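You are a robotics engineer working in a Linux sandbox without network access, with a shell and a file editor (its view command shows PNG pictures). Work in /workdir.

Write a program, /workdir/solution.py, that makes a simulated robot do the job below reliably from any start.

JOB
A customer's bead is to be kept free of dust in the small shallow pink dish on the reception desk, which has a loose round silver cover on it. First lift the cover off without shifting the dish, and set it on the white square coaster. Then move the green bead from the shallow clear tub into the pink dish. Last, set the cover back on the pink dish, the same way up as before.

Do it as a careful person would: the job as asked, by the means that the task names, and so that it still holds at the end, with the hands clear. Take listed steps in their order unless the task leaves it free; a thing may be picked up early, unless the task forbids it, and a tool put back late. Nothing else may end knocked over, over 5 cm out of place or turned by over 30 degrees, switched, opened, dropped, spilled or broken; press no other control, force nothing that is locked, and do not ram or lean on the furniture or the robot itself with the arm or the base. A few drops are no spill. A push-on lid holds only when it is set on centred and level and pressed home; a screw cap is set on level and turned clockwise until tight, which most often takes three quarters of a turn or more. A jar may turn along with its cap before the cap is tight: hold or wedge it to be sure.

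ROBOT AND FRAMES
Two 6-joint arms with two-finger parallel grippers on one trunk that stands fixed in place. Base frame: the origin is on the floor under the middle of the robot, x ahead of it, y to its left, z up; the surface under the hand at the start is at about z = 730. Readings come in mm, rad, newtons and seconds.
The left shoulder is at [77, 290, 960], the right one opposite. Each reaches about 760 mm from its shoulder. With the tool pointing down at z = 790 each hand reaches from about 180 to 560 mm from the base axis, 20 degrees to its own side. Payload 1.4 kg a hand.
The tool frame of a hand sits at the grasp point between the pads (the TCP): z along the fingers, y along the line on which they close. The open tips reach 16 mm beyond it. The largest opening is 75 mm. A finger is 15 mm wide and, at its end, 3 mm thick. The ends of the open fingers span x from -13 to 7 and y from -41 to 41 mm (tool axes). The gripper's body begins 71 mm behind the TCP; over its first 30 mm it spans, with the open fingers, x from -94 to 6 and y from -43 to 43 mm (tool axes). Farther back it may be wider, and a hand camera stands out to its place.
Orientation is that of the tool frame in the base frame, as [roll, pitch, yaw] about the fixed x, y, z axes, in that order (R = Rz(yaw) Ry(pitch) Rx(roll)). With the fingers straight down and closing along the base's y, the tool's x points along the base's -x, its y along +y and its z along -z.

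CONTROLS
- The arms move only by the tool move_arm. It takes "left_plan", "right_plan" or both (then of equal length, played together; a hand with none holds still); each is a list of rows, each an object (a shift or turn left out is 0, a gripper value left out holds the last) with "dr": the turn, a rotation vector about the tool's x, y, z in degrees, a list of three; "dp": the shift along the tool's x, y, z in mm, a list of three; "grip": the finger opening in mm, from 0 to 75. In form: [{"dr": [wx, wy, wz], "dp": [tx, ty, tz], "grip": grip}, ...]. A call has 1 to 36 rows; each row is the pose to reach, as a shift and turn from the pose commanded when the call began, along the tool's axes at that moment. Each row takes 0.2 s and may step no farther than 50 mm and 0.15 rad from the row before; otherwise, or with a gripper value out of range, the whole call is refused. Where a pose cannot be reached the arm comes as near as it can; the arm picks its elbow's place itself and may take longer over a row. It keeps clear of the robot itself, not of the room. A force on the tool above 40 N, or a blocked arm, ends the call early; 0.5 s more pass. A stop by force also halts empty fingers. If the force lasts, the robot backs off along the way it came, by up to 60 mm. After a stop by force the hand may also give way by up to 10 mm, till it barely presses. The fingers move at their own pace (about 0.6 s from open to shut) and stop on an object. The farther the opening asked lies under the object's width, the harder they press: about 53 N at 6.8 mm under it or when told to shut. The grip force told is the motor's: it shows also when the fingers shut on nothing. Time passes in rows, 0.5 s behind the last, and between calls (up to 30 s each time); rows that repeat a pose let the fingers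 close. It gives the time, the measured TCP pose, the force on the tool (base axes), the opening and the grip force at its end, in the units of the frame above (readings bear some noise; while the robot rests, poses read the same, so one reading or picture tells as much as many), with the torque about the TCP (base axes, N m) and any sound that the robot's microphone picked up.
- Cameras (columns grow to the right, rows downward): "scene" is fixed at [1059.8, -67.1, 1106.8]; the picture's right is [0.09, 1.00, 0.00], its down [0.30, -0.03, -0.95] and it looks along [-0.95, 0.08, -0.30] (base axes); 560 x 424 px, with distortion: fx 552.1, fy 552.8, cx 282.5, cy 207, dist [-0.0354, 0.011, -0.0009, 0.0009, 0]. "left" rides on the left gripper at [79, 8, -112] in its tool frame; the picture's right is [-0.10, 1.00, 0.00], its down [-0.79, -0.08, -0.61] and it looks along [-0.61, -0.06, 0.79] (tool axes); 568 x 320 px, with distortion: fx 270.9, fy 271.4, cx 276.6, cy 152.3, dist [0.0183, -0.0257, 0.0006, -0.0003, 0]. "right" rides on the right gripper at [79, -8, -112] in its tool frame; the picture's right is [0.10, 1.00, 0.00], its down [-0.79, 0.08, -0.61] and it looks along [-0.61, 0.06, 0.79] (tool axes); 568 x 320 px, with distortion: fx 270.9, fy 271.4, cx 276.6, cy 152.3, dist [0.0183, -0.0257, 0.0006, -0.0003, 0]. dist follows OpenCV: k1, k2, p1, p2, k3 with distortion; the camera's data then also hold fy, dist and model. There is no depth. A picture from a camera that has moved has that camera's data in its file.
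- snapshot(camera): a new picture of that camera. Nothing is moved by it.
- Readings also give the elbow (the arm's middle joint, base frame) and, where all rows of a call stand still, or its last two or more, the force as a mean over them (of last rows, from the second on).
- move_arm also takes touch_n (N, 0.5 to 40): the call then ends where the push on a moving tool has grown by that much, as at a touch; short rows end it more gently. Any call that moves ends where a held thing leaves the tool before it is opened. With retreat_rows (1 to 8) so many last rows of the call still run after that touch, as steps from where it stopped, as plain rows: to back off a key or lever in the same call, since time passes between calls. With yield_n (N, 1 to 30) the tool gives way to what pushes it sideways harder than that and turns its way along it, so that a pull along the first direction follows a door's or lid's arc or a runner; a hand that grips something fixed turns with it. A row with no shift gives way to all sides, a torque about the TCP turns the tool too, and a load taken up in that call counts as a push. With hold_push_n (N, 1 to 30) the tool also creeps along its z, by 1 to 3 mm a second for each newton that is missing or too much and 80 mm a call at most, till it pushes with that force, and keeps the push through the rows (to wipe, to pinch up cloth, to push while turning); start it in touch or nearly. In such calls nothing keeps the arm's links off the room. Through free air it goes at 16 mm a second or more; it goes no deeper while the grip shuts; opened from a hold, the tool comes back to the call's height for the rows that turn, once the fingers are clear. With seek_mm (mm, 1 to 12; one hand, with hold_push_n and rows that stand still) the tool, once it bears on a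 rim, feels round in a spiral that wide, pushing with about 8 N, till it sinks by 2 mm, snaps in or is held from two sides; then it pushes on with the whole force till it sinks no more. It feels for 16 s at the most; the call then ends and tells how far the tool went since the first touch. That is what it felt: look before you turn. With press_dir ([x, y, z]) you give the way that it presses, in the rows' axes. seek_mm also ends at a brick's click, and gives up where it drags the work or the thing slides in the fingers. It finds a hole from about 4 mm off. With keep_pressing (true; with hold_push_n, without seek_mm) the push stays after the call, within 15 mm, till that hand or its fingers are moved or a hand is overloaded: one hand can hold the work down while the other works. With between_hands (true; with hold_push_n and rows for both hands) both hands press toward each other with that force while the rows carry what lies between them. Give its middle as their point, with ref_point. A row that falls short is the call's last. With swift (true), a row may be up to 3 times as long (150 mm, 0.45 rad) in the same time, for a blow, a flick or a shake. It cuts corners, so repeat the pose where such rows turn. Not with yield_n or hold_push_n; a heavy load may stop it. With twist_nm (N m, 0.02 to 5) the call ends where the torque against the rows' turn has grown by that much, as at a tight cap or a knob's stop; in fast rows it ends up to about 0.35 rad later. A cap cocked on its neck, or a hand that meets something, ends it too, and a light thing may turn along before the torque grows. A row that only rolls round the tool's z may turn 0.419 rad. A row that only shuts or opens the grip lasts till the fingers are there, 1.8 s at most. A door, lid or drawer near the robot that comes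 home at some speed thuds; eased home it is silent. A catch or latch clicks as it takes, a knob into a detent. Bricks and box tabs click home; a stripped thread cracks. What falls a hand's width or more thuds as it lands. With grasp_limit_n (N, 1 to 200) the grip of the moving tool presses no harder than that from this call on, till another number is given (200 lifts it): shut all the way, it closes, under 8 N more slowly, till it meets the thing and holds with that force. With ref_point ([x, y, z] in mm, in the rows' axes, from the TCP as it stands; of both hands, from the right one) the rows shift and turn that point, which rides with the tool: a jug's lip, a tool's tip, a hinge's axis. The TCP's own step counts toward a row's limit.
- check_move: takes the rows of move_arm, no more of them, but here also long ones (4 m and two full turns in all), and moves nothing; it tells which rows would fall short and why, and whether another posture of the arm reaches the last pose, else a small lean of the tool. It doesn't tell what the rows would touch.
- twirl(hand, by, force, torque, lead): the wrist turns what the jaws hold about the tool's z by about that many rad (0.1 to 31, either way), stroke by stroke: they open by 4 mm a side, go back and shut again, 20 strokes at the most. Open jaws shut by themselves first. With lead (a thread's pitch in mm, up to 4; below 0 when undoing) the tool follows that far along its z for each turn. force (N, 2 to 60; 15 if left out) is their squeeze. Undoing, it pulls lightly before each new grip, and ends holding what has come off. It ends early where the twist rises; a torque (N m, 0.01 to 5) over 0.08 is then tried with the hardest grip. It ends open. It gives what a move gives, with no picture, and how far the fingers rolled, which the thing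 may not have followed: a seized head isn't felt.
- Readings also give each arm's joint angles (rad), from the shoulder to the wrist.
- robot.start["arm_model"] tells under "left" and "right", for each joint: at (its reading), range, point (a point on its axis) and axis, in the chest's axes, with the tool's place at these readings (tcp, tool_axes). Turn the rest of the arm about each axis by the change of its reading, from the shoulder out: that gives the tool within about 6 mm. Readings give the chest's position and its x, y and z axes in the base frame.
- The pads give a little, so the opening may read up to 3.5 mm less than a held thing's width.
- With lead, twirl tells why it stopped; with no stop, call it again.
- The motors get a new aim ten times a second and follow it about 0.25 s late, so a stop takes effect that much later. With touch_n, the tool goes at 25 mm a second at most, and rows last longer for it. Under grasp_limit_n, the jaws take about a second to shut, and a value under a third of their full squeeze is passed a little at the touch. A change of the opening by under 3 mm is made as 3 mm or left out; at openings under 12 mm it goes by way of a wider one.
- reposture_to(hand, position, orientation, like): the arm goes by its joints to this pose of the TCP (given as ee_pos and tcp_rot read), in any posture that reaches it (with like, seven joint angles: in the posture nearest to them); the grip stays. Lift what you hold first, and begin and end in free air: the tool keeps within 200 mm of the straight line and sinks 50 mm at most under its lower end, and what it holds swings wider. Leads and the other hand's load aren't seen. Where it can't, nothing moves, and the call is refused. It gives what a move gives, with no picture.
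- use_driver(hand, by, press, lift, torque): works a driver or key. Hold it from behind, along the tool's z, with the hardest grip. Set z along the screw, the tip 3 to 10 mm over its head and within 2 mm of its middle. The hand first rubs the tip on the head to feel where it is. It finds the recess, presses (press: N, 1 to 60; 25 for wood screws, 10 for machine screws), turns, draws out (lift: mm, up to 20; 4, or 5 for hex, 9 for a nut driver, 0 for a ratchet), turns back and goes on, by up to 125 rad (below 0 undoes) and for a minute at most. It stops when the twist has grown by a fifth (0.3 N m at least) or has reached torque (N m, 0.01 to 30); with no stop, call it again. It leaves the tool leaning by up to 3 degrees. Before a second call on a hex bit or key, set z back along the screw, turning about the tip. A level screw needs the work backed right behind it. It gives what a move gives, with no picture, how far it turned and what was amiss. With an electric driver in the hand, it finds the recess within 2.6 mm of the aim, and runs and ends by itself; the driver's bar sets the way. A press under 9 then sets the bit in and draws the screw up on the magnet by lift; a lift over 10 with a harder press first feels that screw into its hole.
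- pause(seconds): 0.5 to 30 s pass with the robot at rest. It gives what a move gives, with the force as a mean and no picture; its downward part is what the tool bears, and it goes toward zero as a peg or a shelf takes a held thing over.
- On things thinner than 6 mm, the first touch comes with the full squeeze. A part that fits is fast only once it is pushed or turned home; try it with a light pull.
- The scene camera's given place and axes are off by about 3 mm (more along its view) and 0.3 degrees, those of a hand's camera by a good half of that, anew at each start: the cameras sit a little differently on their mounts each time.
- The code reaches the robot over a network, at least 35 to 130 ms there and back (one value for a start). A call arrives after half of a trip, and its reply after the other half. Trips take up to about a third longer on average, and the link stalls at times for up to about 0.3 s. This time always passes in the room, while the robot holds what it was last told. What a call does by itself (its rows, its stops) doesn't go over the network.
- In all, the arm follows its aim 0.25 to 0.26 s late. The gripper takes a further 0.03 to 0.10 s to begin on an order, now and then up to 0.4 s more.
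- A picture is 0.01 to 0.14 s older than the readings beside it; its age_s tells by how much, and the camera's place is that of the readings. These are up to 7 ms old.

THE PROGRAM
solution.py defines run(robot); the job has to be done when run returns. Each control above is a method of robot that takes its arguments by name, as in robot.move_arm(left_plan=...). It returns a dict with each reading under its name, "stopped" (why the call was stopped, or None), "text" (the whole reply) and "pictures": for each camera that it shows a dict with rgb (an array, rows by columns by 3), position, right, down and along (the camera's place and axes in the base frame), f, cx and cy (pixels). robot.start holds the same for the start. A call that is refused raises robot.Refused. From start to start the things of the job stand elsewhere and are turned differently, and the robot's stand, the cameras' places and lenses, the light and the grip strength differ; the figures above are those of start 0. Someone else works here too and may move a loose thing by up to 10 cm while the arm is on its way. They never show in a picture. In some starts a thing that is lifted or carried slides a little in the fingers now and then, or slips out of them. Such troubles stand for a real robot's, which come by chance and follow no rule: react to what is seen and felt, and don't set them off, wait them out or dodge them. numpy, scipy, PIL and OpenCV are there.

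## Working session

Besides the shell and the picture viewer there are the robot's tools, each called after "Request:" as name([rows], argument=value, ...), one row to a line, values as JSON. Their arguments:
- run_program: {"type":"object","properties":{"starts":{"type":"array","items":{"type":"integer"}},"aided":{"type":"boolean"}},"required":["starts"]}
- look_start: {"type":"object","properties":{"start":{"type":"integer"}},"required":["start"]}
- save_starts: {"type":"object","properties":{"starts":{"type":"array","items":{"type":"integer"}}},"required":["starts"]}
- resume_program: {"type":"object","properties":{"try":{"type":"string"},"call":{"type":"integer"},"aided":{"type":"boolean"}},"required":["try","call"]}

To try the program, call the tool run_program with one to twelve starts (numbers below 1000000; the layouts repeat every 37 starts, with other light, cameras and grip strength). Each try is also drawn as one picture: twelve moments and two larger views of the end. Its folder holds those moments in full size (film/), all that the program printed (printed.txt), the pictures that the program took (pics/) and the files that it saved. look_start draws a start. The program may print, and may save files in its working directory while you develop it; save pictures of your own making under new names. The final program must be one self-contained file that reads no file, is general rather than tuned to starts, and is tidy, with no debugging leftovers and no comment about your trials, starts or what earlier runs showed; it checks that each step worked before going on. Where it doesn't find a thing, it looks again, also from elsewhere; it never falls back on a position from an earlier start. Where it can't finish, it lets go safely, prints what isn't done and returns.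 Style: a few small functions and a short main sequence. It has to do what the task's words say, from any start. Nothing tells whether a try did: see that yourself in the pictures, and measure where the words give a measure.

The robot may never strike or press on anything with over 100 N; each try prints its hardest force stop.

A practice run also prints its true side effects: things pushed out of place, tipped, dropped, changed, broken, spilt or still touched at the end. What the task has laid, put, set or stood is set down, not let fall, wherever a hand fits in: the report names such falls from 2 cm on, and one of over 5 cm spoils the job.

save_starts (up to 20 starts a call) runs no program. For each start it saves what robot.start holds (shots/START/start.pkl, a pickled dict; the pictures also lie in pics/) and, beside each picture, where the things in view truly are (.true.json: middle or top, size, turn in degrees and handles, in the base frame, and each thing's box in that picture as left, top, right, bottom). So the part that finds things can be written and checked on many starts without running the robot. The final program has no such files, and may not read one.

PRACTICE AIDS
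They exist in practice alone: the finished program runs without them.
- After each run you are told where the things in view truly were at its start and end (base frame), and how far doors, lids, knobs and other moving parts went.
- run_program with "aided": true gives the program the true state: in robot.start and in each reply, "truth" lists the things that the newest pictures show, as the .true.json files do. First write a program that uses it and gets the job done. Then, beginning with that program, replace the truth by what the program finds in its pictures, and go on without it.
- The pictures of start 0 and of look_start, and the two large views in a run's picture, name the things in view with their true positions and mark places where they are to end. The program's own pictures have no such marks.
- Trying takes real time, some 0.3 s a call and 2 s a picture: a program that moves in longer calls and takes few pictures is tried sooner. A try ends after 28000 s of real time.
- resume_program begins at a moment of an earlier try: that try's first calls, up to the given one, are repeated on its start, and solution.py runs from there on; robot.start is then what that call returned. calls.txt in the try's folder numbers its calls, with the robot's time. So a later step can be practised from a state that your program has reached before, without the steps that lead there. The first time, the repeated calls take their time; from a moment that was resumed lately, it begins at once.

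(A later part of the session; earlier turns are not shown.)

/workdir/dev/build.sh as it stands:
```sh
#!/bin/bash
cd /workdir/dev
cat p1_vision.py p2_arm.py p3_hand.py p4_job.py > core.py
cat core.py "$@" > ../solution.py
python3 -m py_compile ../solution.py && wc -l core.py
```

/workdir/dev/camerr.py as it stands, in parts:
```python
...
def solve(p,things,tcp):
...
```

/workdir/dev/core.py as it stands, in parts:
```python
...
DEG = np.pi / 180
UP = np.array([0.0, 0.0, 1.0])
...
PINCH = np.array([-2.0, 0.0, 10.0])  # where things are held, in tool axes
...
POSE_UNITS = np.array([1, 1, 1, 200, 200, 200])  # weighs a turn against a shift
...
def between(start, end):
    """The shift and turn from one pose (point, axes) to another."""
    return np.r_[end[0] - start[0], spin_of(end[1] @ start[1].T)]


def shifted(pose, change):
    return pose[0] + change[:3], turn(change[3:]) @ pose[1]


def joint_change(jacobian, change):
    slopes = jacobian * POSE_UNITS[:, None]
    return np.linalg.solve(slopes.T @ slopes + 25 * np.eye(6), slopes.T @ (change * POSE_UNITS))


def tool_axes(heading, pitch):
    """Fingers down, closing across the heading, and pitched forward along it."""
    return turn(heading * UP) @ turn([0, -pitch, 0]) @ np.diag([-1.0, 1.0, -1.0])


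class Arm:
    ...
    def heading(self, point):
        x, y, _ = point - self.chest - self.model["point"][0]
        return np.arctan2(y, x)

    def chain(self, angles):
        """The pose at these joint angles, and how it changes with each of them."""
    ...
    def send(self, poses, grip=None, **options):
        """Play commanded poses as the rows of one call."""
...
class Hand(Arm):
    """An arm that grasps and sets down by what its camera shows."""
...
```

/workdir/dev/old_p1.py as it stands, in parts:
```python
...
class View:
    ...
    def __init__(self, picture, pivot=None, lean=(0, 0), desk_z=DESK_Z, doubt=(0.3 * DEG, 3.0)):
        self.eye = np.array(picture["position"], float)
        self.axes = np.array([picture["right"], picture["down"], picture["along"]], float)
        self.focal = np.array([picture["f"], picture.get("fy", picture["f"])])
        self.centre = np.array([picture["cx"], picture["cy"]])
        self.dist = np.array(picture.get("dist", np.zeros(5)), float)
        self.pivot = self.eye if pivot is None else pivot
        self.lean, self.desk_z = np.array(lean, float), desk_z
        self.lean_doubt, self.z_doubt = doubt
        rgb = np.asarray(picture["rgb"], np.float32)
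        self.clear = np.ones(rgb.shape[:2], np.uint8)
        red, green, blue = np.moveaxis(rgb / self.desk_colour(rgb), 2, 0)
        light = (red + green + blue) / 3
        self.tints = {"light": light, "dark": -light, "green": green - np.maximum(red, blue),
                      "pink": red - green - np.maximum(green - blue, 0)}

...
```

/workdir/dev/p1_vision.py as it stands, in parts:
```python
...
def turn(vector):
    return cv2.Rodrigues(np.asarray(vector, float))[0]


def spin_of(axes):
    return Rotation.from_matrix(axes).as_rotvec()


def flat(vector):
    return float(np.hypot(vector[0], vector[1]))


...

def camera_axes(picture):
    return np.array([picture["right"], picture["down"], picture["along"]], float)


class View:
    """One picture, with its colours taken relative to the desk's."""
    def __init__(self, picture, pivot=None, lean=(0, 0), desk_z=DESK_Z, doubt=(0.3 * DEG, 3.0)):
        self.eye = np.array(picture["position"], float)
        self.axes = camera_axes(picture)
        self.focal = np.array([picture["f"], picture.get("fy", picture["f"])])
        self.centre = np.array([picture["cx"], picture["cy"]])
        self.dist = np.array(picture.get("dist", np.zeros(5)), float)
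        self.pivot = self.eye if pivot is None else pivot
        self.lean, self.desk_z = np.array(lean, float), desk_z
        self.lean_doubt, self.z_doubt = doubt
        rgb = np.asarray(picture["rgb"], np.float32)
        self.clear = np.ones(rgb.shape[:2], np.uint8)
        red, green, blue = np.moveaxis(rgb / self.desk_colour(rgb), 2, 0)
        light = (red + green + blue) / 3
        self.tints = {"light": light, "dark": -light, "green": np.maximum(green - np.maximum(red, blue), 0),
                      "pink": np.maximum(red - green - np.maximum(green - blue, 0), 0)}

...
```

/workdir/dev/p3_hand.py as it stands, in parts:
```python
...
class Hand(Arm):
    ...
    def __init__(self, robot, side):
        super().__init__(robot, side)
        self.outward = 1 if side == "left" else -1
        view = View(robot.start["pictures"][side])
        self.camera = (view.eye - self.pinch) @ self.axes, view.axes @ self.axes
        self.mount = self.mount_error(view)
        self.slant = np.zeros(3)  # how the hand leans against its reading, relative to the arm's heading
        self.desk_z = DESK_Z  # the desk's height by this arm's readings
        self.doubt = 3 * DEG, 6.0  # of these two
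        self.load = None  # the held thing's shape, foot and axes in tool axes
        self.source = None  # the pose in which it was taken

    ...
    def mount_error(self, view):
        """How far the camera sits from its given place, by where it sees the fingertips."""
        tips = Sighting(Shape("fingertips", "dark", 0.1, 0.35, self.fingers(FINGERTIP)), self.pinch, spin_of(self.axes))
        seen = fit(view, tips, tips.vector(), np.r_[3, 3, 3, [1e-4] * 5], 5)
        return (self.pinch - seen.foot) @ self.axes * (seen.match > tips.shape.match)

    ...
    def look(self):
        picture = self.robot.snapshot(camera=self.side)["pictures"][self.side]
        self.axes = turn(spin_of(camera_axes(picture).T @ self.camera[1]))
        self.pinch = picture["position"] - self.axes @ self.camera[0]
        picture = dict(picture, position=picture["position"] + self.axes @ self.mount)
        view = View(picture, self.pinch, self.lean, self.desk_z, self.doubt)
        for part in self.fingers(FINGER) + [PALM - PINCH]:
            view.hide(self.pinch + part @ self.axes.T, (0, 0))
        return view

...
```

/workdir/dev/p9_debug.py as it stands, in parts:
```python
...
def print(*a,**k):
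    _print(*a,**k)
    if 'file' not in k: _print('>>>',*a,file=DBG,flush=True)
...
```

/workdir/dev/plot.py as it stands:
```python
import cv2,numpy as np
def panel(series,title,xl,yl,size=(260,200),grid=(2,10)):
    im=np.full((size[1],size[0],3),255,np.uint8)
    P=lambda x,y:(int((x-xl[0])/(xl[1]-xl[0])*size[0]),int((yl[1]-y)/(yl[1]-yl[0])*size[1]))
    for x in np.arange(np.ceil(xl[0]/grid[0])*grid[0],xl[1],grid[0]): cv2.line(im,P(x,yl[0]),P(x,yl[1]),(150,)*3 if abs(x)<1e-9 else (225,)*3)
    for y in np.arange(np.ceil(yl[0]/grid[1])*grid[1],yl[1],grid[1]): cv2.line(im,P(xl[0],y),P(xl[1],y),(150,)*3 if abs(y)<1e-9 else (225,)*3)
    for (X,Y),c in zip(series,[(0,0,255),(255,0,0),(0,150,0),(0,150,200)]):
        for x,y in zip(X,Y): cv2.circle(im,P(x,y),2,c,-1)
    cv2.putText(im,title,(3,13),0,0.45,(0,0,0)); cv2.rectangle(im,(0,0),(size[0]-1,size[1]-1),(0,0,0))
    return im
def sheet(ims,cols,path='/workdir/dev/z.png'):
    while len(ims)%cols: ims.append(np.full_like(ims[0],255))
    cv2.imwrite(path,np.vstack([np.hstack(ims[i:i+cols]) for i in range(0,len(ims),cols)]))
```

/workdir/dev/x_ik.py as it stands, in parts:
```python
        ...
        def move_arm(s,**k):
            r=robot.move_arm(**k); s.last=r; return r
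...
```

Request:
run_program(starts=[9], aided=true)

```text
start 9: the program ran to its end; ended at 121 s after 97 calls; force stops 0; side effects: none; picture: runs/011_start9/film.png
truly, at the start (base frame, mm): plug middle [550.0, -10.0, 766.0], turned -90.0 degrees; blank coaster middle [565.0, 134.0, 732.0], turned 37.0 degrees; letter bead middle [590.0, -180.0, 742.0], turned -90.0 degrees; resin mould middle [550.0, -10.0, 741.0], turned -90.0 degrees; lidded tub middle [594.0, -184.0, 749.0], turned -90.0 degrees; price stand middle [620.0, -323.0, 880.0], turned -178.0 degrees; lid middle [759.0, -234.0, 993.0], turned -90.0 degrees; water bottle middle [759.0, -234.0, 864.0], turned -90.0 degrees
truly, at the end (base frame, mm): plug middle [550.0, -10.0, 766.0], turned -90.0 degrees; blank coaster middle [565.0, 134.0, 732.0], turned 37.0 degrees; letter bead middle [590.0, -180.0, 742.0], turned -90.0 degrees; resin mould middle [550.0, -10.0, 741.0], turned -90.0 degrees; lidded tub middle [594.0, -184.0, 749.0], turned -90.0 degrees; price stand middle [620.0, -323.0, 880.0], turned -178.0 degrees; water bottle middle [759.0, -234.0, 864.0], turned -90.0 degrees; mobile phone middle [786.0, -83.0, 734.0], turned 10.0 degrees; lid middle [759.0, -234.0, 993.0], turned -90.0 degrees; calculator middle [859.0, 31.0, 738.0], turned 5.0 degrees; drink flask lid middle [812.0, 207.0, 878.0], turned -90.0 degrees; drink flask middle [812.0, 207.0, 793.0], turned -90.0 degrees
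dict_keys(['stopped', 'text', 't', 'left_ee_pos', 'left_tcp_rot', 'left_wrist_force', 'left_mean force', 'left_torque', 'left_opening', 'left_grasp_force', 'left_joint angles', 'left_elbow', 'right_ee_pos', 'right_tcp_rot', 'right_wrist_force', 'right_mean force', 'right_torque', 'right_opening', 'right_grasp_force', 'right_joint angles', 'right_elbow', "right joints allow a turn about the tool's z of", 'chest position', 'chest axes', 'truth', 'pictures']) dict_keys([])
t: 2.8
left_ee_pos: [261.6, 76.5, 1002.6]
left_tcp_rot: [-3.136, 0.002, 3.136]
left_wrist_force: [-0.2, 0.1, 0.1]
left_mean force: [-0.05, 0.07, -0.17]
left_torque: [-0.01, 0.0, -0.02]
left_opening: 75.1
left_grasp_force: 0.0
left_joint angles: [0.738, 0.23, 0.0, 1.478, 1.428, 1.567, 0.733]
left_elbow: [118.9, 246.0, 1216.8]
right_ee_pos: [554.9, -103.1, 837.8]
right_tcp_rot: [-3.139, 0.471, -2.758]
right_wrist_force: [-6.0, -1.8, -0.8]
right_mean force: [-7.96, -2.87, 0.15]
right_torque: [-0.07, 0.02, -0.06]
right_opening: 75.1
right_grasp_force: 0.1
right_joint angles: [0.379, 0.85, 0.0, 1.211, 0.609, 1.571, -0.005]
right_elbow: [262.9, -219.0, 1134.2]
right joints allow a turn about the tool's z of: [2.094, -2.094]
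chest position: [-0.1, 0.1, 959.9]
chest axes: [[1.0, 0.0, 0.0], [0.0, 1.0, 0.0], [0.0, 0.0, 1.0]]
dict_keys(['stopped', 'text', 'taken', 'truth', 'pictures'])
taken
```

```bash
cd /workdir/dev; cat > t15.py <<'E'
import pickle,glob,sys,numpy as np
from core import *
np.set_printoptions(precision=0,suppress=True,linewidth=240,formatter={'float':'{:5.0f}'.format})
class R: pass
def ik(h,pose,q):
    for _ in range(10):
        p,J=h.chain(q); q=q+np.linalg.solve(J,between(p,pose))
    return q
r=R(); r.start=pickle.load(open(f'../shots/9/start.pkl','rb')); h=Hand(r,'right')
log,_=pickle.load(open(f'../runs/{sys.argv[1]}/x.pkl','rb'))
q0=log[0]['q']
for e in log:
    qc=ik(h,e['aim'],e['q']); J=h.chain(e['q'])[1]
    T=e['T']+np.cross(-e['pose'][1]@PINCH*1e-3,e['F'])
    tau=-(J[:3].T@e['F']*1e-3+J[3:].T@T)
    print(e['tag'].ljust(5),'cmd',(qc-q0)[1:4]*1e3,'q',(e['q']-q0)[1:4]*1e3,'lead',(qc-e['q'])[1:4]*1e3,'tau',tau[1:4]*100,'z %.1f'%(e['pose'][0][2]-830))
E
python3 t15.py 011_start9
```

```text
go    cmd [   12    -8    -4] q [    0     0     0] lead [   12    -8    -4] tau [ -122  -215  -156] z -0.2
hold  cmd [   12    -8    -4] q [    0     0     0] lead [   12    -8    -4] tau [  -64  -162  -130] z -0.2
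hold  cmd [   12    -8    -4] q [    0     0     0] lead [   12    -8    -4] tau [  -96  -194  -150] z -0.2
hold  cmd [   12    -8    -4] q [    0     0     0] lead [   12    -8    -4] tau [  -60  -167  -138] z -0.2
A-1   cmd [   10    -4    -6] q [    0     0     0] lead [   10    -4    -6] tau [  -68  -148  -116] z -0.2
A-1   cmd [    9    -1    -7] q [    0     0     0] lead [    9    -1    -7] tau [  -34  -112   -97] z -0.2
A-1   cmd [    7     2    -9] q [    0     0    -5] lead [    7     2    -4] tau [   45    34     9] z 0.2
A-1   cmd [    5     5   -10] q [    0     0    -5] lead [    5     5    -5] tau [   29    21     5] z 0.1
A-1   cmd [    3     9   -12] q [   -2     5    -9] lead [    5     4    -3] tau [  120   125    63] z -0.6
A-1   cmd [    2    12   -13] q [    0     5    -9] lead [    2     7    -4] tau [   42    65    41] z -0.7
A-1   cmd [   -0    15   -15] q [   -2     9   -10] lead [    2     6    -5] tau [  101   138    86] z -2.0
A-1   cmd [   -2    18   -16] q [   -2     9   -10] lead [   -0     9    -6] tau [   82   104    61] z -2.0
A-1   cmd [   -4    21   -17] q [   -2    16   -12] lead [   -2     5    -5] tau [  116   141    84] z -3.7
A-1   cmd [   -5    24   -19] q [   -2    26   -17] lead [   -3    -2    -2] tau [   69   130    93] z -6.1
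A-1   cmd [   -7    28   -20] q [   -2    26   -17] lead [   -5     2    -3] tau [   88   152   108] z -6.1
A-1   cmd [   -9    31   -22] q [   -2    26   -17] lead [   -7     5    -5] tau [   55   129    97] z -6.1
A-1   cmd [  -11    34   -23] q [   -2    30   -19] lead [   -9     4    -4] tau [   73   163   121] z -6.7
A-1   cmd [  -12    37   -24] q [   -4    32   -19] lead [   -8     5    -5] tau [   69   160   121] z -7.6
A+1   cmd [  -11    34   -23] q [   -4    32   -19] lead [   -7     2    -4] tau [  -16    61    66] z -7.6
A+1   cmd [   -9    31   -22] q [   -4    32   -19] lead [   -5    -1    -3] tau [   11    80    72] z -7.6
A+1   cmd [   -7    28   -20] q [   -4    32   -19] lead [   -3    -4    -1] tau [  -25    56    66] z -7.5
A+1   cmd [   -5    24   -19] q [   -2    32   -19] lead [   -3    -8     0] tau [   23    14     2] z -7.6
A+1   cmd [   -4    21   -17] q [   -2    30   -19] lead [   -2    -9     2] tau [ -101  -138   -85] z -7.5
A+1   cmd [   -2    18   -16] q [   -2    25   -17] lead [   -0    -7     1] tau [  -83  -127   -84] z -5.8
A+1   cmd [   -0    15   -15] q [   -2    25   -17] lead [    2   -10     2] tau [  -59  -104   -71] z -5.7
A+1   cmd [    2    12   -13] q [   -2    25   -17] lead [    4   -13     4] tau [  -89  -139   -94] z -5.6
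A+1   cmd [    3     9   -12] q [   -2    25   -17] lead [    5   -16     5] tau [ -103  -139   -87] z -5.5
A+1   cmd [    5     5   -10] q [   -2    14   -14] lead [    7    -9     4] tau [ -120  -162  -102] z -3.1
A+1   cmd [    7     2    -9] q [   -2    14   -14] lead [    9   -12     5] tau [  -96  -170  -120] z -3.0
A+1   cmd [    9    -1    -7] q [    0    11   -14] lead [    9   -12     7] tau [ -108  -191  -134] z -2.5
A+1   cmd [   10    -4    -6] q [    2    -3    -7] lead [    8    -1     1] tau [ -112  -201  -144] z 0.3
A+1   cmd [   12    -8    -4] q [    3    -3    -7] lead [    9    -5     3] tau [  -70  -165  -128] z 0.1
A+1   cmd [   14   -11    -3] q [    3    -5    -7] lead [   11    -6     4] tau [ -129  -219  -152] z 0.1
A+1   cmd [   16   -14    -2] q [    3    -5    -5] lead [   13    -9     3] tau [  -98  -198  -147] z 0.3
A+1   cmd [   18   -17    -0] q [    3    -5    -5] lead [   15   -12     5] tau [  -96  -213  -165] z 0.4
A+1   cmd [   19   -21     1] q [    7   -14    -2] lead [   12    -7     3] tau [  -77  -168  -127] z 0.9
A+1   cmd [   21   -24     3] q [   10   -19     0] lead [   11    -5     3] tau [  -49  -185  -156] z 0.7
A+1   cmd [   23   -27     4] q [   10   -21     0] lead [   13    -6     4] tau [  -88  -200  -155] z 0.7
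B-1   cmd [    1    13   -14] q [    9     5   -10] lead [   -8     8    -4] tau [   10    81    73] z -5.5
hold  cmd [    1    13   -14] q [    9     5   -10] lead [   -8     8    -4] tau [   24    87    72] z -5.5
hold  cmd [    1    13   -14] q [    9     5   -10] lead [   -8     8    -4] tau [   -4    39    39] z -5.5
hold  cmd [    1    13   -14] q [    9     5   -10] lead [   -8     8    -4] tau [   48   101    75] z -5.5
hold  cmd [    1    13   -14] q [    9     5   -10] lead [   -8     8    -4] tau [   56    89    61] z -5.5
B+1   cmd [   23   -27     4] q [   12   -19     2] lead [   11    -8     2] tau [  -83  -176  -134] z -0.5
hold  cmd [   23   -27     4] q [   12   -19     2] lead [   11    -8     2] tau [  -78  -154  -114] z -0.5
hold  cmd [   23   -27     4] q [   12   -19     2] lead [   11    -8     2] tau [  -68  -159  -124] z -0.4
hold  cmd [   23   -27     4] q [   12   -19     2] lead [   11    -8     2] tau [  -25  -128  -114] z -0.4
hold  cmd [   23   -27     4] q [   12   -19     2] lead [   11    -8     2] tau [  -17  -147  -136] z -0.4
C-1   cmd [    1    13   -14] q [    9     9   -14] lead [   -8     4     0] tau [   19   109    97] z -7.2
hold  cmd [    1    13   -14] q [    9    11   -14] lead [   -8     2     0] tau [  -23    69    78] z -7.2
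hold  cmd [    1    13   -14] q [    9    11   -14] lead [   -8     2     0] tau [   15    85    74] z -7.2
C+1   cmd [   23   -27     4] q [   12   -14    -2] lead [   11   -13     6] tau [ -109  -169  -115] z -1.5
hold  cmd [   23   -27     4] q [   12   -15    -2] lead [   11   -12     6] tau [  -86  -154  -111] z -1.5
hold  cmd [   23   -27     4] q [   12   -15    -2] lead [   11   -12     6] tau [  -31  -114   -97] z -1.4
D-1   cmd [    1    13   -14] q [    9     7   -12] lead [   -8     6    -2] tau [   83   181   140] z -6.1
hold  cmd [    1    13   -14] q [    9     7   -12] lead [   -8     6    -2] tau [   -6    65    66] z -6.3
hold  cmd [    1    13   -14] q [    9     7   -12] lead [   -8     6    -2] tau [   68   115    81] z -6.3
D+1   cmd [   23   -27     4] q [   14   -29     7] lead [    9     2    -3] tau [  -27   -81   -66] z 0.6
hold  cmd [   23   -27     4] q [   16   -29     7] lead [    7     2    -3] tau [   21   -46   -55] z 0.6
hold  cmd [   23   -27     4] q [   16   -29     7] lead [    7     2    -3] tau [  -40  -104   -85] z 0.6
Z-1   cmd [   25   -24    -0] q [   14   -28     5] lead [   11     4    -5] tau [   57    29     1] z 0.7
Z-1   cmd [   26   -21    -5] q [   16   -28     4] lead [   10     7    -9] tau [   62    51    20] z 0.2
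Z-1   cmd [   28   -19   -10] q [   16   -21    -5] lead [   12     2    -5] tau [  100    79    30] z -1.2
Z-1   cmd [   30   -16   -14] q [   16   -19    -7] lead [   14     3    -7] tau [   50    46    19] z -1.7
Z-1   cmd [   32   -13   -19] q [   19   -19    -7] lead [   13     6   -12] tau [   50     5   -20] z -2.9
Z-1   cmd [   34   -10   -24] q [   21   -19   -14] lead [   13     9   -10] tau [   29    -7   -22] z -3.7
Z-1   cmd [   36    -7   -28] q [   23   -19   -17] lead [   13    12   -11] tau [   39    12    -7] z -4.7
Z-1   cmd [   37    -5   -33] q [   26   -19   -21] lead [   11    14   -12] tau [   48    45    21] z -6.7
Z-1   cmd [   39    -2   -37] q [   26   -12   -26] lead [   13    10   -11] tau [   25    23     7] z -8.5
Z-1   cmd [   41     0   -42] q [   30   -12   -26] lead [   11    12   -16] tau [   66    13   -21] z -9.6
Z-1   cmd [   43     3   -46] q [   30    -7   -35] lead [   13    10   -11] tau [   96    67    20] z -11.2
Z-1   cmd [   45     5   -51] q [   33    -7   -38] lead [   12    12   -13] tau [   84    57    13] z -12.6
Z-1   cmd [   47     8   -55] q [   33     0   -45] lead [   14     8   -10] tau [  143   100    29] z -14.1
Z-1   cmd [   50    10   -60] q [   37     0   -47] lead [   13    10   -13] tau [   80    21   -17] z -16.3
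Z+1   cmd [   47     8   -55] q [   38     0   -45] lead [    9     8   -10] tau [   17   -69   -75] z -16.3
Z+1   cmd [   45     5   -51] q [   37     0   -45] lead [    8     5    -6] tau [  -10   -70   -64] z -16.3
Z+1   cmd [   43     3   -46] q [   37     0   -45] lead [    6     3    -1] tau [  -32   -94   -74] z -16.3
Z+1   cmd [   41     0   -42] q [   37     0   -44] lead [    4     0     2] tau [    5   -31   -29] z -16.4
Z+1   cmd [   39    -2   -37] q [   37     0   -37] lead [    2    -2    -0] tau [  -88  -141   -95] z -16.8
Z+1   cmd [   37    -5   -33] q [   38    -8   -30] lead [   -1     3    -3] tau [ -105  -167  -112] z -15.0
Z+1   cmd [   36    -7   -28] q [   38    -8   -24] lead [   -2     1    -4] tau [  -88  -144   -97] z -14.9
Z+1   cmd [   34   -10   -24] q [   37   -10   -23] lead [   -3    -0    -1] tau [ -138  -167   -99] z -14.9
Z+1   cmd [   32   -13   -19] q [   37   -15   -17] lead [   -5     2    -2] tau [ -122  -135   -74] z -13.5
Z+1   cmd [   30   -16   -14] q [   38   -17   -14] lead [   -8     1    -0] tau [  -34   -97   -78] z -13.2
Z+1   cmd [   28   -19   -10] q [   37   -17   -14] lead [   -9    -2     4] tau [  -64   -27     4] z -13.1
Z+1   cmd [   26   -21    -5] q [   37   -19    -7] lead [  -11    -2     2] tau [ -101  -117   -68] z -13.2
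Z+1   cmd [   25   -24    -0] q [   37   -21    -3] lead [  -12    -3     3] tau [  -92   -85   -39] z -12.8
Z+1   cmd [   23   -27     4] q [   37   -22     2] lead [  -14    -5     2] tau [ -121   -91   -32] z -12.2
Z+1   cmd [   21   -30     9] q [   37   -31     9] lead [  -16     1     0] tau [  -95   -83   -36] z -10.3
Z+1   cmd [   20   -33    14] q [   37   -35    14] lead [  -17     2    -0] tau [ -114  -120   -63] z -9.7
Z+1   cmd [   18   -37    19] q [   37   -35    18] lead [  -19    -2     1] tau [  -44   -16     5] z -9.3
Z+1   cmd [   16   -40    23] q [   37   -40    23] lead [  -21     0     0] tau [ -104   -83   -33] z -8.2
Z+1   cmd [   15   -43    28] q [   37   -42    28] lead [  -22    -1     0] tau [ -101   -71   -21] z -7.7
Z+1   cmd [   13   -46    33] q [   35   -45    33] lead [  -22    -1     0] tau [ -157   -87   -11] z -6.0
Z+1   cmd [   12   -50    38] q [   31   -50    40] lead [  -19     0    -2] tau [ -108   -79   -26] z -3.5
Z+1   cmd [   10   -53    43] q [   31   -54    44] lead [  -21     1    -1] tau [ -108   -56    -1] z -2.9
```

```bash
cd /workdir/dev; cat > x_ctl.py <<'E'

import pickle
np.set_printoptions(precision=1, suppress=True, linewidth=200)
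class Arm2(Arm):
    centre=True; holds=2
    def read(self,reply):
        super().read(reply)
        pose,J=self.chain(self.angles)
        s=J*POSE_UNITS[:,None]
        self.angles=self.angles+np.linalg.solve(s.T@s+200**2*np.eye(6),s.T@(between(pose,self.pose)*POSE_UNITS))
    def solve(self,pose,angles):
        for _ in range(4):
            here,J=self.chain(angles); angles=angles+joint_change(J,between(here,pose))
        return angles
    def follow(self,path):
        before=self.angles; rest=self.lag.mean(0)
        lead=rest if self.centre else self.solve(self.aim,before)-before
        cmds=[]
        for a,b in zip([before]+path,path):
            sw=(b-a)*len(path)
            lead=np.where(sw>1e-3,self.lag[1],np.where(sw<-1e-3,self.lag[0],lead))
            cmds.append(b+lead)
        end=cmds[-1]
        cmds+=[end]*self.holds+([path[-1]+rest] if self.centre else [])
        self.send([self.chain(q)[0] for q in cmds])
        for j in np.flatnonzero((abs(sw)>3e-3)&((self.angles-before)*np.sign(sw)>2e-3)):
            w=int(sw[j]>0); self.lag[w,j]+=0.25*(np.clip((end-self.angles)[j],-.03,.03)-self.lag[w,j])
        MV.append(dict(want=path[-1]-before,got=self.angles-before,lead=end-self.angles,n=len(path)))
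    def glide(self,point,axes,pace=25.):
        change=between(self.pose,(point,axes))
        count=int(np.clip(np.ceil(max(np.linalg.norm(change[:3])/pace,np.linalg.norm(change[3:])/0.07)),1,33))
        path=[self.angles]
        for i in range(count): path.append(self.solve(shifted(self.pose,change*(i+1)/count),path[-1]))
        self.follow(path[1:])
    def nudge(self,point,pace=1.0,joints=(1,3,4),zband=0.7):
        miss=point-self.pinch; joints=list(joints)
        count=int(np.clip(np.ceil(np.linalg.norm(miss)/pace),1,33))
        path=[self.angles]; p0=self.chain(self.angles)[0][0]
        for i in range(count):
            q=path[-1].copy()
            for _ in range(2):
                here,J=self.chain(q); e=p0+miss*(i+1)/count-here[0]
                if abs(miss[2])<zband: q[joints[1:]]+=np.linalg.solve(J[:2,joints[1:]],e[:2])
                else: q[joints]+=np.linalg.solve(J[:3,joints],e)
            path.append(q)
        self.follow(path[1:])
MV=[]
def run(robot):
    rng=np.random.default_rng(0)
    h=Arm2(robot,'right'); out={}
    for name,c,pitch in(('far',np.array([585.,-150,800]),27),('near',np.array([450.,-60,800]),18)):
        A=tool_axes(h.heading(c),pitch*DEG); h.glide(c+60*UP,A)
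        for centre,elbow in((0,1),(1,1),(1,0)):
            h.centre=centre; E=[]
            for i in range(7):
                p=c+rng.uniform(-12,12,3); e=[]
                h.glide(p+30*UP+rng.uniform(-1.5,1.5,3),A,6)
                if elbow: h.glide(p,A,3)
                else: h.nudge(p,3)
                e.append(h.pinch-p)
                for k in range(3):
                    p=p+rng.uniform(-2,2,3)*[1,1,1.2]
                    h.nudge(p); e.append(h.pinch-p)
                E.append(e)
            E=np.array(E); F=np.hypot(E[...,0],E[...,1])
            print(name,'centre',centre,'elbow',elbow,'descent flat %.1f/%.1f z %.1f..%.1f sd %.1f'%(F[:,0].mean(),F[:,0].max(),E[:,0,2].min(),E[:,0,2].max(),E[:,0,2].std()),'nudge flat %.1f/%.1f z %.1f..%.1f sd %.1f'%(F[:,1:].mean(),F[:,1:].max(),E[:,1:,2].min(),E[:,1:,2].max(),E[:,1:,2].std()))
    print(h.lag*1e3)
    pickle.dump(MV,open('x.pkl','wb'))
E
./build.sh x_ctl.py
```

```text
741 core.py
```

Request:
run_program(starts=[9,27], aided=true)

```text
start 9: the program ran to its end; ended at 456 s after 212 calls; force stops 0; side effects: none; picture: runs/012_start9/film.png
truly, at the start (base frame, mm): plug middle [550.0, -10.0, 766.0], turned -90.0 degrees; blank coaster middle [565.0, 134.0, 732.0], turned 37.0 degrees; letter bead middle [590.0, -180.0, 742.0], turned -90.0 degrees; resin mould middle [550.0, -10.0, 741.0], turned -90.0 degrees; lidded tub middle [594.0, -184.0, 749.0], turned -90.0 degrees; price stand middle [620.0, -323.0, 880.0], turned -178.0 degrees; lid middle [759.0, -234.0, 993.0], turned -90.0 degrees; water bottle middle [759.0, -234.0, 864.0], turned -90.0 degrees
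truly, at the end (base frame, mm): plug middle [550.0, -10.0, 766.0], turned -90.0 degrees; blank coaster middle [565.0, 134.0, 732.0], turned 37.0 degrees; letter bead middle [590.0, -180.0, 742.0], turned -90.0 degrees; resin mould middle [550.0, -10.0, 741.0], turned -90.0 degrees; lidded tub middle [594.0, -184.0, 749.0], turned -90.0 degrees; price stand middle [620.0, -323.0, 880.0], turned -178.0 degrees; mobile phone middle [786.0, -83.0, 734.0], turned 10.0 degrees; water bottle middle [759.0, -234.0, 864.0], turned -90.0 degrees; lid middle [759.0, -234.0, 993.0], turned -90.0 degrees; calculator middle [859.0, 31.0, 738.0], turned 5.0 degrees
far centre 0 elbow 1 descent flat 1.4/2.6 z -1.2..1.0 sd 0.8 nudge flat 1.4/3.9 z -3.6..0.9 sd 1.3
far centre 1 elbow 1 descent flat 1.0/1.6 z -0.1..2.1 sd 0.7 nudge flat 0.9/1.6 z -3.2..2.4 sd 1.2
far centre 1 elbow 0 descent flat 0.9/1.5 z -1.4..1.0 sd 0.9 nudge flat 1.1/2.4 z -3.3..1.8 sd 1.3
near centre 0 elbow 1 descent flat 1.3/2.5 z -2.8..1.3 sd 1.3 nudge flat 1.5/5.0 z -4.0..1.1 sd 1.2
near centre 1 elbow 1 descent flat 1.1/2.1 z -0.9..1.3 sd 0.7 nudge flat 1.0/2.4 z -1.2..1.3 sd 0.7
near centre 1 elbow 0 descent flat 1.2/2.0 z -0.6..2.3 sd 1.0 nudge flat 1.0/1.9 z -2.1..1.5 sd 0.8
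[[ -7.8 -18.6 -10.1  -4.7  -8.9  -6.7]
 [  4.1  12.    5.9   6.8   5.3   3.8]]

start 27: the program ran to its end; ended at 463 s after 212 calls; force stops 0; side effects: none; picture: runs/012_start27/film.png
truly, at the start (base frame, mm): plug middle [450.0, -60.0, 766.0], turned -90.0 degrees; blank coaster middle [552.0, -16.0, 732.0], turned 171.0 degrees; letter bead middle [490.0, -230.0, 742.0], turned -90.0 degrees; resin mould middle [450.0, -60.0, 741.0], turned -90.0 degrees; lidded tub middle [494.0, -234.0, 749.0], turned -90.0 degrees; price stand middle [520.0, -373.0, 880.0], turned -178.0 degrees; lid middle [659.0, -284.0, 993.0], turned -90.0 degrees; craft case lid middle [498.0, 419.0, 791.0], turned to -0.0 degrees (shut 0.0, open 115.0); block frame middle [350.0, -537.0, 1120.0], turned -98.0 degrees; drink flask lid middle [712.0, 157.0, 878.0], turned -90.0 degrees; water bottle middle [659.0, -284.0, 864.0], turned -90.0 degrees; craft case middle [498.0, 419.0, 755.0], turned -58.0 degrees; drink flask middle [712.0, 157.0, 793.0], turned -90.0 degrees
truly, at the end (base frame, mm): plug middle [450.0, -60.0, 766.0], turned -90.0 degrees; blank coaster middle [613.0, 46.0, 732.0], turned 171.0 degrees; letter bead middle [490.0, -230.0, 742.0], turned -90.0 degrees; resin mould middle [450.0, -60.0, 741.0], turned -90.0 degrees; lidded tub middle [494.0, -234.0, 749.0], turned -90.0 degrees; mobile phone middle [686.0, -133.0, 734.0], turned 10.0 degrees; water bottle middle [659.0, -284.0, 864.0], turned -90.0 degrees; calculator middle [759.0, -19.0, 738.0], turned 5.0 degrees; price stand middle [520.0, -373.0, 880.0], turned -178.0 degrees; drink flask middle [712.0, 157.0, 793.0], turned -90.0 degrees; drink flask lid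 middle [712.0, 157.0, 878.0], turned -90.0 degrees; lid middle [659.0, -284.0, 993.0], turned -90.0 degrees; craft case lid middle [498.0, 419.0, 791.0], turned to -0.0 degrees (shut 0.0, open 115.0); craft case middle [498.0, 419.0, 755.0], turned -58.0 degrees
truly, parts that move: craft case lid turns from 0 (shut) to 115 (open) degrees: -0 at the start, -0 to -0 on the way, -0 at the end
far centre 0 elbow 1 descent flat 1.5/1.9 z -1.6..0.9 sd 0.7 nudge flat 1.4/5.2 z -4.8..3.0 sd 1.9
far centre 1 elbow 1 descent flat 1.0/2.0 z -0.6..1.2 sd 0.6 nudge flat 1.0/3.6 z -3.9..3.2 sd 1.6
far centre 1 elbow 0 descent flat 0.9/2.0 z -2.0..4.0 sd 1.8 nudge flat 0.8/1.4 z -2.1..1.6 sd 0.9
near centre 0 elbow 1 descent flat 1.3/2.3 z -3.6..1.3 sd 1.4 nudge flat 1.3/3.6 z -3.1..2.2 sd 1.5
near centre 1 elbow 1 descent flat 0.8/1.5 z -0.6..2.5 sd 1.0 nudge flat 0.9/1.8 z -1.4..1.9 sd 0.7
near centre 1 elbow 0 descent flat 0.9/1.5 z -0.2..2.2 sd 0.8 nudge flat 1.0/1.9 z -2.4..0.7 sd 0.7
[[ -7.6 -19.3  -1.9  -6.   -8.8  -4.8]
 [  6.8  13.9   8.5   1.4  10.7   3.7]]
```

```bash
cd /workdir/dev; cat > t16.py <<'E'
import pickle,numpy as np
from plot import *
ims=[]
for st in(9,27):
    MV=pickle.load(open(f'../runs/012_start{st}/x.pkl','rb'))
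    far,near=MV[36:106],MV[142:]
    for key in('got','lead'):
        for j in range(6):
            S=[]
            for grp in(far,near):
                W=np.array([m['want'][j] for m in grp])*1e3; G=np.array([m[key][j] for m in grp])*1e3
                S.append((np.arcsinh(W/3),G-W if key=='got' else G))
            ims.append(panel(S,f'{st} j{j} {key}',(-5,5),(-25,25),grid=(1,5)))
sheet(ims,6)
E
python3 t16.py
```

```text
(no output)
```

View /workdir/dev/z.png

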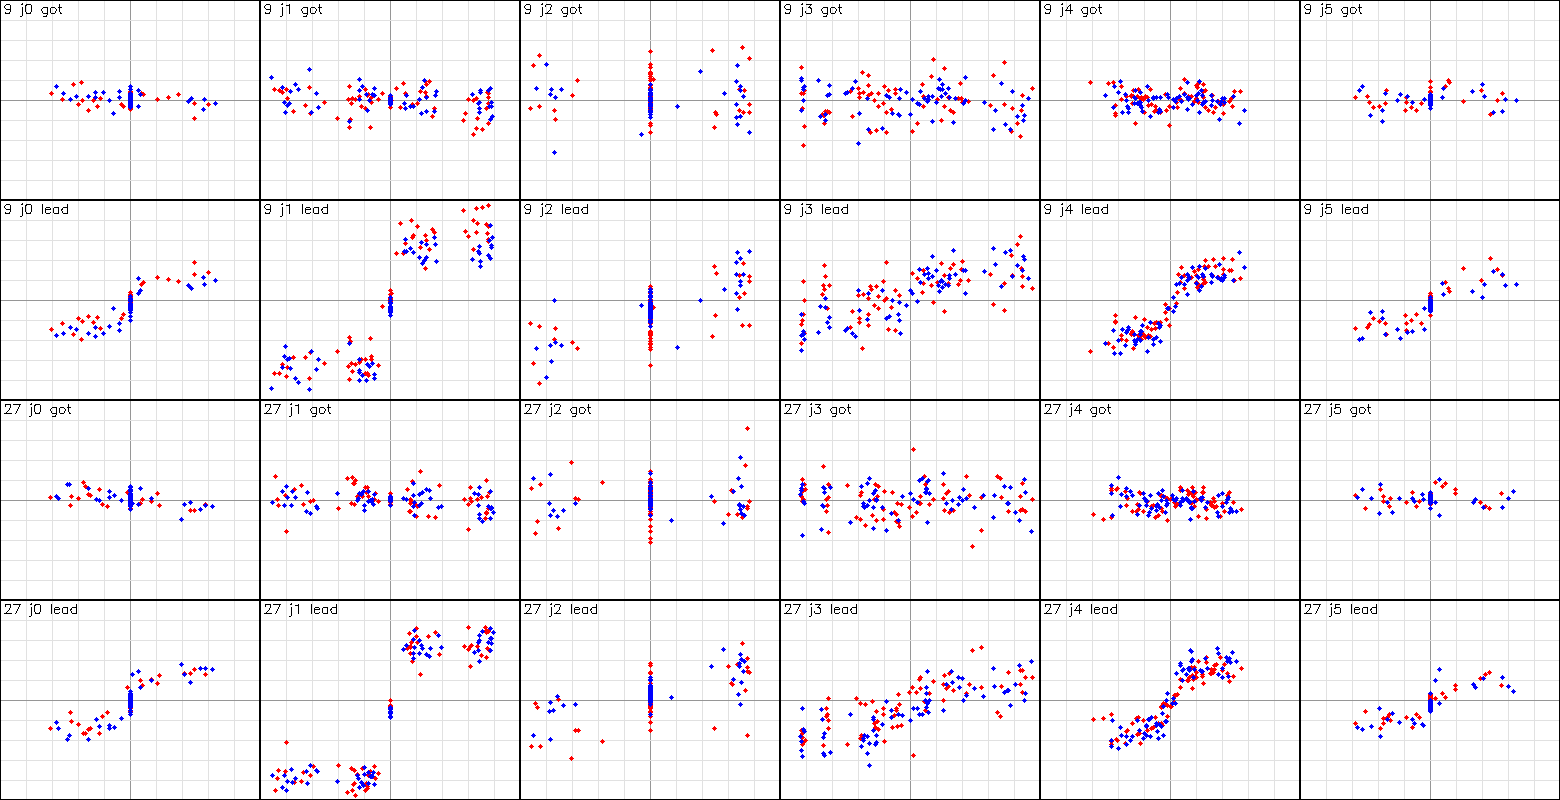

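```bash
cd /workdir/dev; mkdir -p bak1; cp p[1-9]_*.py bak1/; cat > p2_arm.py <<'E'


# ---------------------------------------------------------------- moving

PINCH = np.array([-2.0, 0.0, 10.0])  # where things are held, in tool axes
JOINTS = [0, 1, 3, 4, 5, 6]  # those that move
SHOULDER, ELBOW, WRIST = [1], [2], [3, 4]  # among them
FRICTION = np.array([6, 16, 7, 6, 8, 6]) * 1e-3  # first guess of how far each joint trails its command
LEAST_BEND = 0.75  # of the elbow; a straighter arm can't be steered finely
POSE_UNITS = np.array([1, 1, 1, 200, 200, 200])  # weighs a turn against a shift


class Trouble(Exception):
    """A step did not go as planned."""


def between(start, end):
    """The shift and turn from one pose (point, axes) to another."""
    return np.r_[end[0] - start[0], spin_of(end[1] @ start[1].T)]


def shifted(pose, change):
    return pose[0] + change[:3], turn(change[3:]) @ pose[1]


def tool_axes(heading, pitch):
    """Fingers down, closing across the heading, and pitched forward along it."""
    return turn(heading * UP) @ turn([0, -pitch, 0]) @ np.diag([-1.0, 1.0, -1.0])


class Arm:
    """One arm, moved by the pose of its pinch point."""

    def __init__(self, robot, side):
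        self.robot, self.side = robot, side
        self.model = {key: np.array(value) for key, value in robot.start["arm_model"][side].items()}
        self.chest = np.array(robot.start["chest position"])
        self.lag = np.array([-FRICTION, FRICTION])  # of each joint, turning backward and forward
        self.read(robot.start)
        self.aim = self.pose

    @property
    def pose(self):
        return self.pinch, self.axes

    def read(self, reply):
        self.axes = Rotation.from_euler("xyz", reply[self.side + "_tcp_rot"]).as_matrix()
        self.pinch = reply[self.side + "_ee_pos"] + self.axes @ PINCH
        self.angles = np.array(reply[self.side + "_joint angles"])[JOINTS]
        self.opening = reply[self.side + "_opening"]

    def heading(self, point):
        x, y, _ = point - self.chest - self.model["point"][0]
        return np.arctan2(y, x)

    def chain(self, angles):
        """The pose at these joint angles, and how it changes with each of them."""
        axes, origin, hinges = np.eye(3), self.chest, []
        for joint, angle in zip(JOINTS, angles):
            axis, point = self.model["axis"][joint], self.model["point"][joint]
            hinges.append((axes @ axis, axes @ point + origin))
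            swing = turn(axis * (angle - self.model["at"][joint]))
            axes, origin = axes @ swing, origin + axes @ (point - swing @ point)
        pinch = origin + axes @ (self.model["tcp"] + PINCH @ self.model["tool_axes"])
        jacobian = np.array([np.r_[np.cross(axis, pinch - point), axis] for axis, point in hinges]).T
        return (pinch, axes @ self.model["tool_axes"].T), jacobian

    def solve(self, pose, angles):
        """The joint angles, going on from the given ones, that come nearest to a pose."""
        low, high = self.model["range"][JOINTS].T + [[0.05], [-0.05]]
        for _ in range(12):
            here, jacobian = self.chain(angles)
            slopes = jacobian * POSE_UNITS[:, None]
            swing = np.linalg.solve(slopes.T @ slopes + 25 * np.eye(6), slopes.T @ (between(here, pose) * POSE_UNITS))
            angles = np.clip(angles + swing / max(1, 2 * abs(swing).max()), low, high)
            if abs(swing).max() < 5e-3:
                break
        return angles

    def reaches(self, point, axes):
        angles = self.solve((point, axes), self.model["at"][JOINTS])
        miss = between(self.chain(angles)[0], (point, axes))
        return angles[ELBOW] > LEAST_BEND and np.linalg.norm(miss * POSE_UNITS) < 2

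    def send(self, poses, grip=None, **options):
        """Play commanded poses as the rows of one call."""
        point, axes = last = self.aim
        rows = []
        for pose in poses:
            step = between(last, pose)
            last = shifted(last, step / max(1, np.linalg.norm(step[:3]) / 45, np.linalg.norm(step[3:]) / 0.14))
            rows.append({"dp": (axes.T @ (last[0] - last[1] @ PINCH - point) + PINCH).tolist(),
                         "dr": (spin_of(axes.T @ last[1]) / DEG).tolist(),
                         **({} if grip is None else {"grip": float(grip)})})
        reply = self.robot.move_arm(**{self.side + "_plan": rows}, **options)
        self.read(reply)
        self.aim = self.pose if reply["stopped"] else last
        if reply["stopped"]:
            raise Trouble(f"the {self.side} arm was stopped ({reply['stopped']})")

    def grip(self, opening, **options):
        self.send([self.aim] * 5, opening, **options)

    def follow(self, path):
        """Go through joint angles, each command leading by what friction takes and easing off at the end."""
        lead = rest = self.lag.mean(0)
        commands = []
        for swing, angles in zip(np.diff(path, axis=0) * (len(path) - 1), path[1:]):
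            lead = np.select([swing < -1e-3, swing > 1e-3], self.lag, lead)
            commands.append(angles + lead)
        self.send([self.chain(angles)[0] for angles in commands + commands[-1:] * 2 + [path[-1] + rest]])
        trailing = np.clip(commands[-1] - self.angles, -0.03, 0.03)
        for joint in np.flatnonzero((abs(swing) > 3e-3) & ((self.angles - path[0]) * np.sign(swing) > 2e-3)):
            way = int(swing[joint] > 0)
            self.lag[way, joint] += 0.25 * (trailing[joint] - self.lag[way, joint])

    def glide(self, point, axes, pace=25.0):
        """Go straight to a pose, by about `pace` in each row."""
        change = between(self.pose, (point, axes))
        count = int(np.clip(np.ceil(max(np.linalg.norm(change[:3]) / pace, np.linalg.norm(change[3:]) / 0.07)), 1, 33))
        path = [self.angles]
        for row in range(count):
            path.append(self.solve(shifted(self.pose, change * (row + 1) / count), path[-1]))
        self.follow(path)

    def nudge(self, shift):
        """Shift by a few millimetres without the elbow, which moves in jerks; the tool leans a little for it."""
        joints = WRIST + SHOULDER * int(abs(shift[2]) > 0.8)
        swing = np.zeros(6)
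        swing[joints] = np.linalg.solve(self.chain(self.angles)[1][:len(joints), joints], shift[:len(joints)])
        self.follow(np.linspace(self.angles, self.angles + swing, 2 + int(np.linalg.norm(shift))))

    def settle(self, point, axes, tolerance):
        for _ in range(4):
            miss = between(self.pose, (point, axes))
            distance = np.linalg.norm(miss[:3])
            if distance > 5 or np.linalg.norm(miss[3:]) > 2.5 * DEG:
                self.glide(point, axes, np.clip(distance / 10, 1, 12))
            elif flat(miss) > tolerance or abs(miss[2]) > 1.5 * tolerance:
                self.nudge(miss[:3])
            else:
                return
E
python3 - <<'E'
import re
p='/workdir/dev/p3_hand.py'; s=open(p).read()
s=s.replace('''        self.camera = (view.eye - self.pinch) @ self.axes, view.axes @ self.axes
        self.mount = self.mount_error(view)
''','''        self.camera = (view.eye - self.pinch) @ self.axes + self.mount_error(view), view.axes @ self.axes
''')
s=s.replace('''        self.axes = turn(spin_of(camera_axes(picture).T @ self.camera[1]))
        self.pinch = picture["position"] - self.axes @ self.camera[0]
        picture = dict(picture, position=picture["position"] + self.axes @ self.mount)
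''','''        right, down, along = self.camera[1] @ self.axes.T
        picture = dict(picture, position=self.pinch + self.axes @ self.camera[0], right=right, down=down, along=along)
''')
open(p,'w').write(s)
p='/workdir/dev/p1_vision.py'; s=open(p).read()
s=s.replace('''def camera_axes(picture):
    return np.array([picture["right"], picture["down"], picture["along"]], float)


''','').replace('self.axes = camera_axes(picture)','self.axes = np.array([picture["right"], picture["down"], picture["along"]], float)')
open(p,'w').write(s)
E
grep -h "grip 0" ../runs/00[789]*/debug.txt | awk '{print $5}' | sort -n | uniq -c; python3 t7.py 009 | head; python3 - <<'E'
import pickle,glob,numpy as np
np.set_printoptions(precision=1,suppress=True,linewidth=200)
for f in sorted(glob.glob('/workdir/runs/00[89]*/log.pkl')):
    for e in pickle.load(open(f,'rb')):
        for x in e['fits']:
            if x['fit'] is not None and x['name'] in e['truth']:
                d=x['fit'][:3]-e['truth'][x['name']][:3]
                if np.linalg.norm(d)>20: print(f,e['n'],x['name'],x['radius'],d,round(x['match'],2))
E
```

```text
      3 0.0
      1 15.0
      1 15.1
      8 15.2
      8 15.3
      4 15.4
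      1 19.2
      1 19.4
      1 19.5
      4 19.6
     14 19.7
      9 19.8
      9 19.9
      7 20.0
      1 20.1
('cover', 'coaster', 'near') 20 dist,out,side,z,ray,tied-out mean [153.8  -0.    0.1  -0.1   0.   -0.2] sd [3.2 0.4 0.3 0.4 0.5 0.5]
('cover', 'coaster', 'far') 8 dist,out,side,z,ray,tied-out mean [237.3  -1.5  -0.4   0.1  -1.1  -1.4] sd [3.8 0.6 0.3 0.4 0.4 0.7]
('bead', 'dish', 'near') 41 dist,out,side,z,ray,tied-out mean [155.7   2.1  -0.1   0.2   1.7   2.4] sd [4.2 3.8 0.5 2.1 3.9 3.9]
('cover', 'dish', 'far') 7 dist,out,side,z,ray,tied-out mean [225.3  18.9 -11.2   2.7  11.2  21.5] sd [ 3.2 46.8 27.2  8.5 26.6 55. ]
('cover', 'dish', 'near') 22 dist,out,side,z,ray,tied-out mean [152.6  -0.5   0.1   0.3  -0.5   0. ] sd [2.2 0.5 0.4 0.9 0.9 1.2]
('bead', 8) 41 [52.9 53.8 61.1 62.5 70.6]
('bead', 18) 32 [ 82.1  86.   89.9  94.7 100. ]
('bead', 42) 9 [ 88.   88.   92.3  96.  100. ]
('coaster', 12) 9 [100. 100. 100. 100. 100.]
('coaster', 18) 8 [100. 100. 100. 100. 100.]
/workdir/runs/008_start102/log.pkl 195 bead 60 [-13.6 -17.4   0.9] 0.79
/workdir/runs/008_start13/log.pkl 3 cover 60 [-17.    4.5 -14.9] 0.74
/workdir/runs/008_start18/log.pkl 67 bead 8 [-0.3 18.6  9.3] 0.71
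/workdir/runs/008_start18/log.pkl 67 dish 36 [-2.3 16.3 11.5] 1.0
/workdir/runs/008_start18/log.pkl 73 bead 8 [ 3.2 19.3  7.3] 0.7
/workdir/runs/008_start18/log.pkl 77 bead 8 [ 5.4 20.   5. ] 0.68
/workdir/runs/008_start18/log.pkl 83 bead 8 [ 5.7 22.   4.5] 0.68
/workdir/runs/008_start18/log.pkl 89 bead 8 [ 6.  23.4  3.6] 0.68
/workdir/runs/008_start18/log.pkl 89 dish 12 [-2.1 15.9 12.6] 1.0
/workdir/runs/008_start18/log.pkl 96 dish 18 [-2.4 16.8 11. ] 1.0
/workdir/runs/008_start18/log.pkl 183 cover 60 [13.5 11.  15.4] 0.65
/workdir/runs/008_start33/log.pkl 93 cover 60 [ 21.4 -21.9  17.7] 0.69
/workdir/runs/008_start4/log.pkl 81 cover 60 [33.8 -3.2 17.5] 0.63
/workdir/runs/009_start102/log.pkl 45 bead 60 [14.7 19.9  1. ] 1.0
/workdir/runs/009_start102/log.pkl 92 cover 24 [  32.7 -162.5   27.1] 0.45
/workdir/runs/009_start13/log.pkl 4 cover 60 [-18.3   4.9 -15.1] 0.72
/workdir/runs/009_start18/log.pkl 4 cover 60 [-10.  -18.5 -16.6] 0.59
/workdir/runs/009_start18/log.pkl 47 dish 42 [-1.3 18.7  7.6] 1.0
/workdir/runs/009_start18/log.pkl 47 dish 18 [-1.2 18.8  7.9] 1.0
/workdir/runs/009_start18/log.pkl 70 bead 8 [-1.4 17.8 11.3] 0.65
/workdir/runs/009_start18/log.pkl 70 dish 36 [-1.3 17.4 10.7] 1.0
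/workdir/runs/009_start18/log.pkl 72 bead 8 [ 0.3 17.7 11.8] 0.67
/workdir/runs/009_start18/log.pkl 72 dish 36 [-0.7 17.  11.7] 1.0
/workdir/runs/009_start18/log.pkl 78 bead 8 [ 0.3 18.3  9.9] 0.7
/workdir/runs/009_start18/log.pkl 78 dish 12 [-1.3 17.1 11.7] 1.0
/workdir/runs/009_start18/log.pkl 83 bead 8 [ 1.7 19.3  8.7] 0.7
/workdir/runs/009_start18/log.pkl 83 dish 12 [-1.2 17.3 11.9] 1.0
/workdir/runs/009_start18/log.pkl 87 bead 8 [ 2.  20.4  8.1] 0.7
/workdir/runs/009_start18/log.pkl 87 dish 12 [-1.3 17.3 11.5] 1.0
/workdir/runs/009_start18/log.pkl 92 bead 8 [ 3.6 19.6  7.5] 0.7
/workdir/runs/009_start18/log.pkl 98 dish 18 [-0.6 18.5  8.9] 1.0
```

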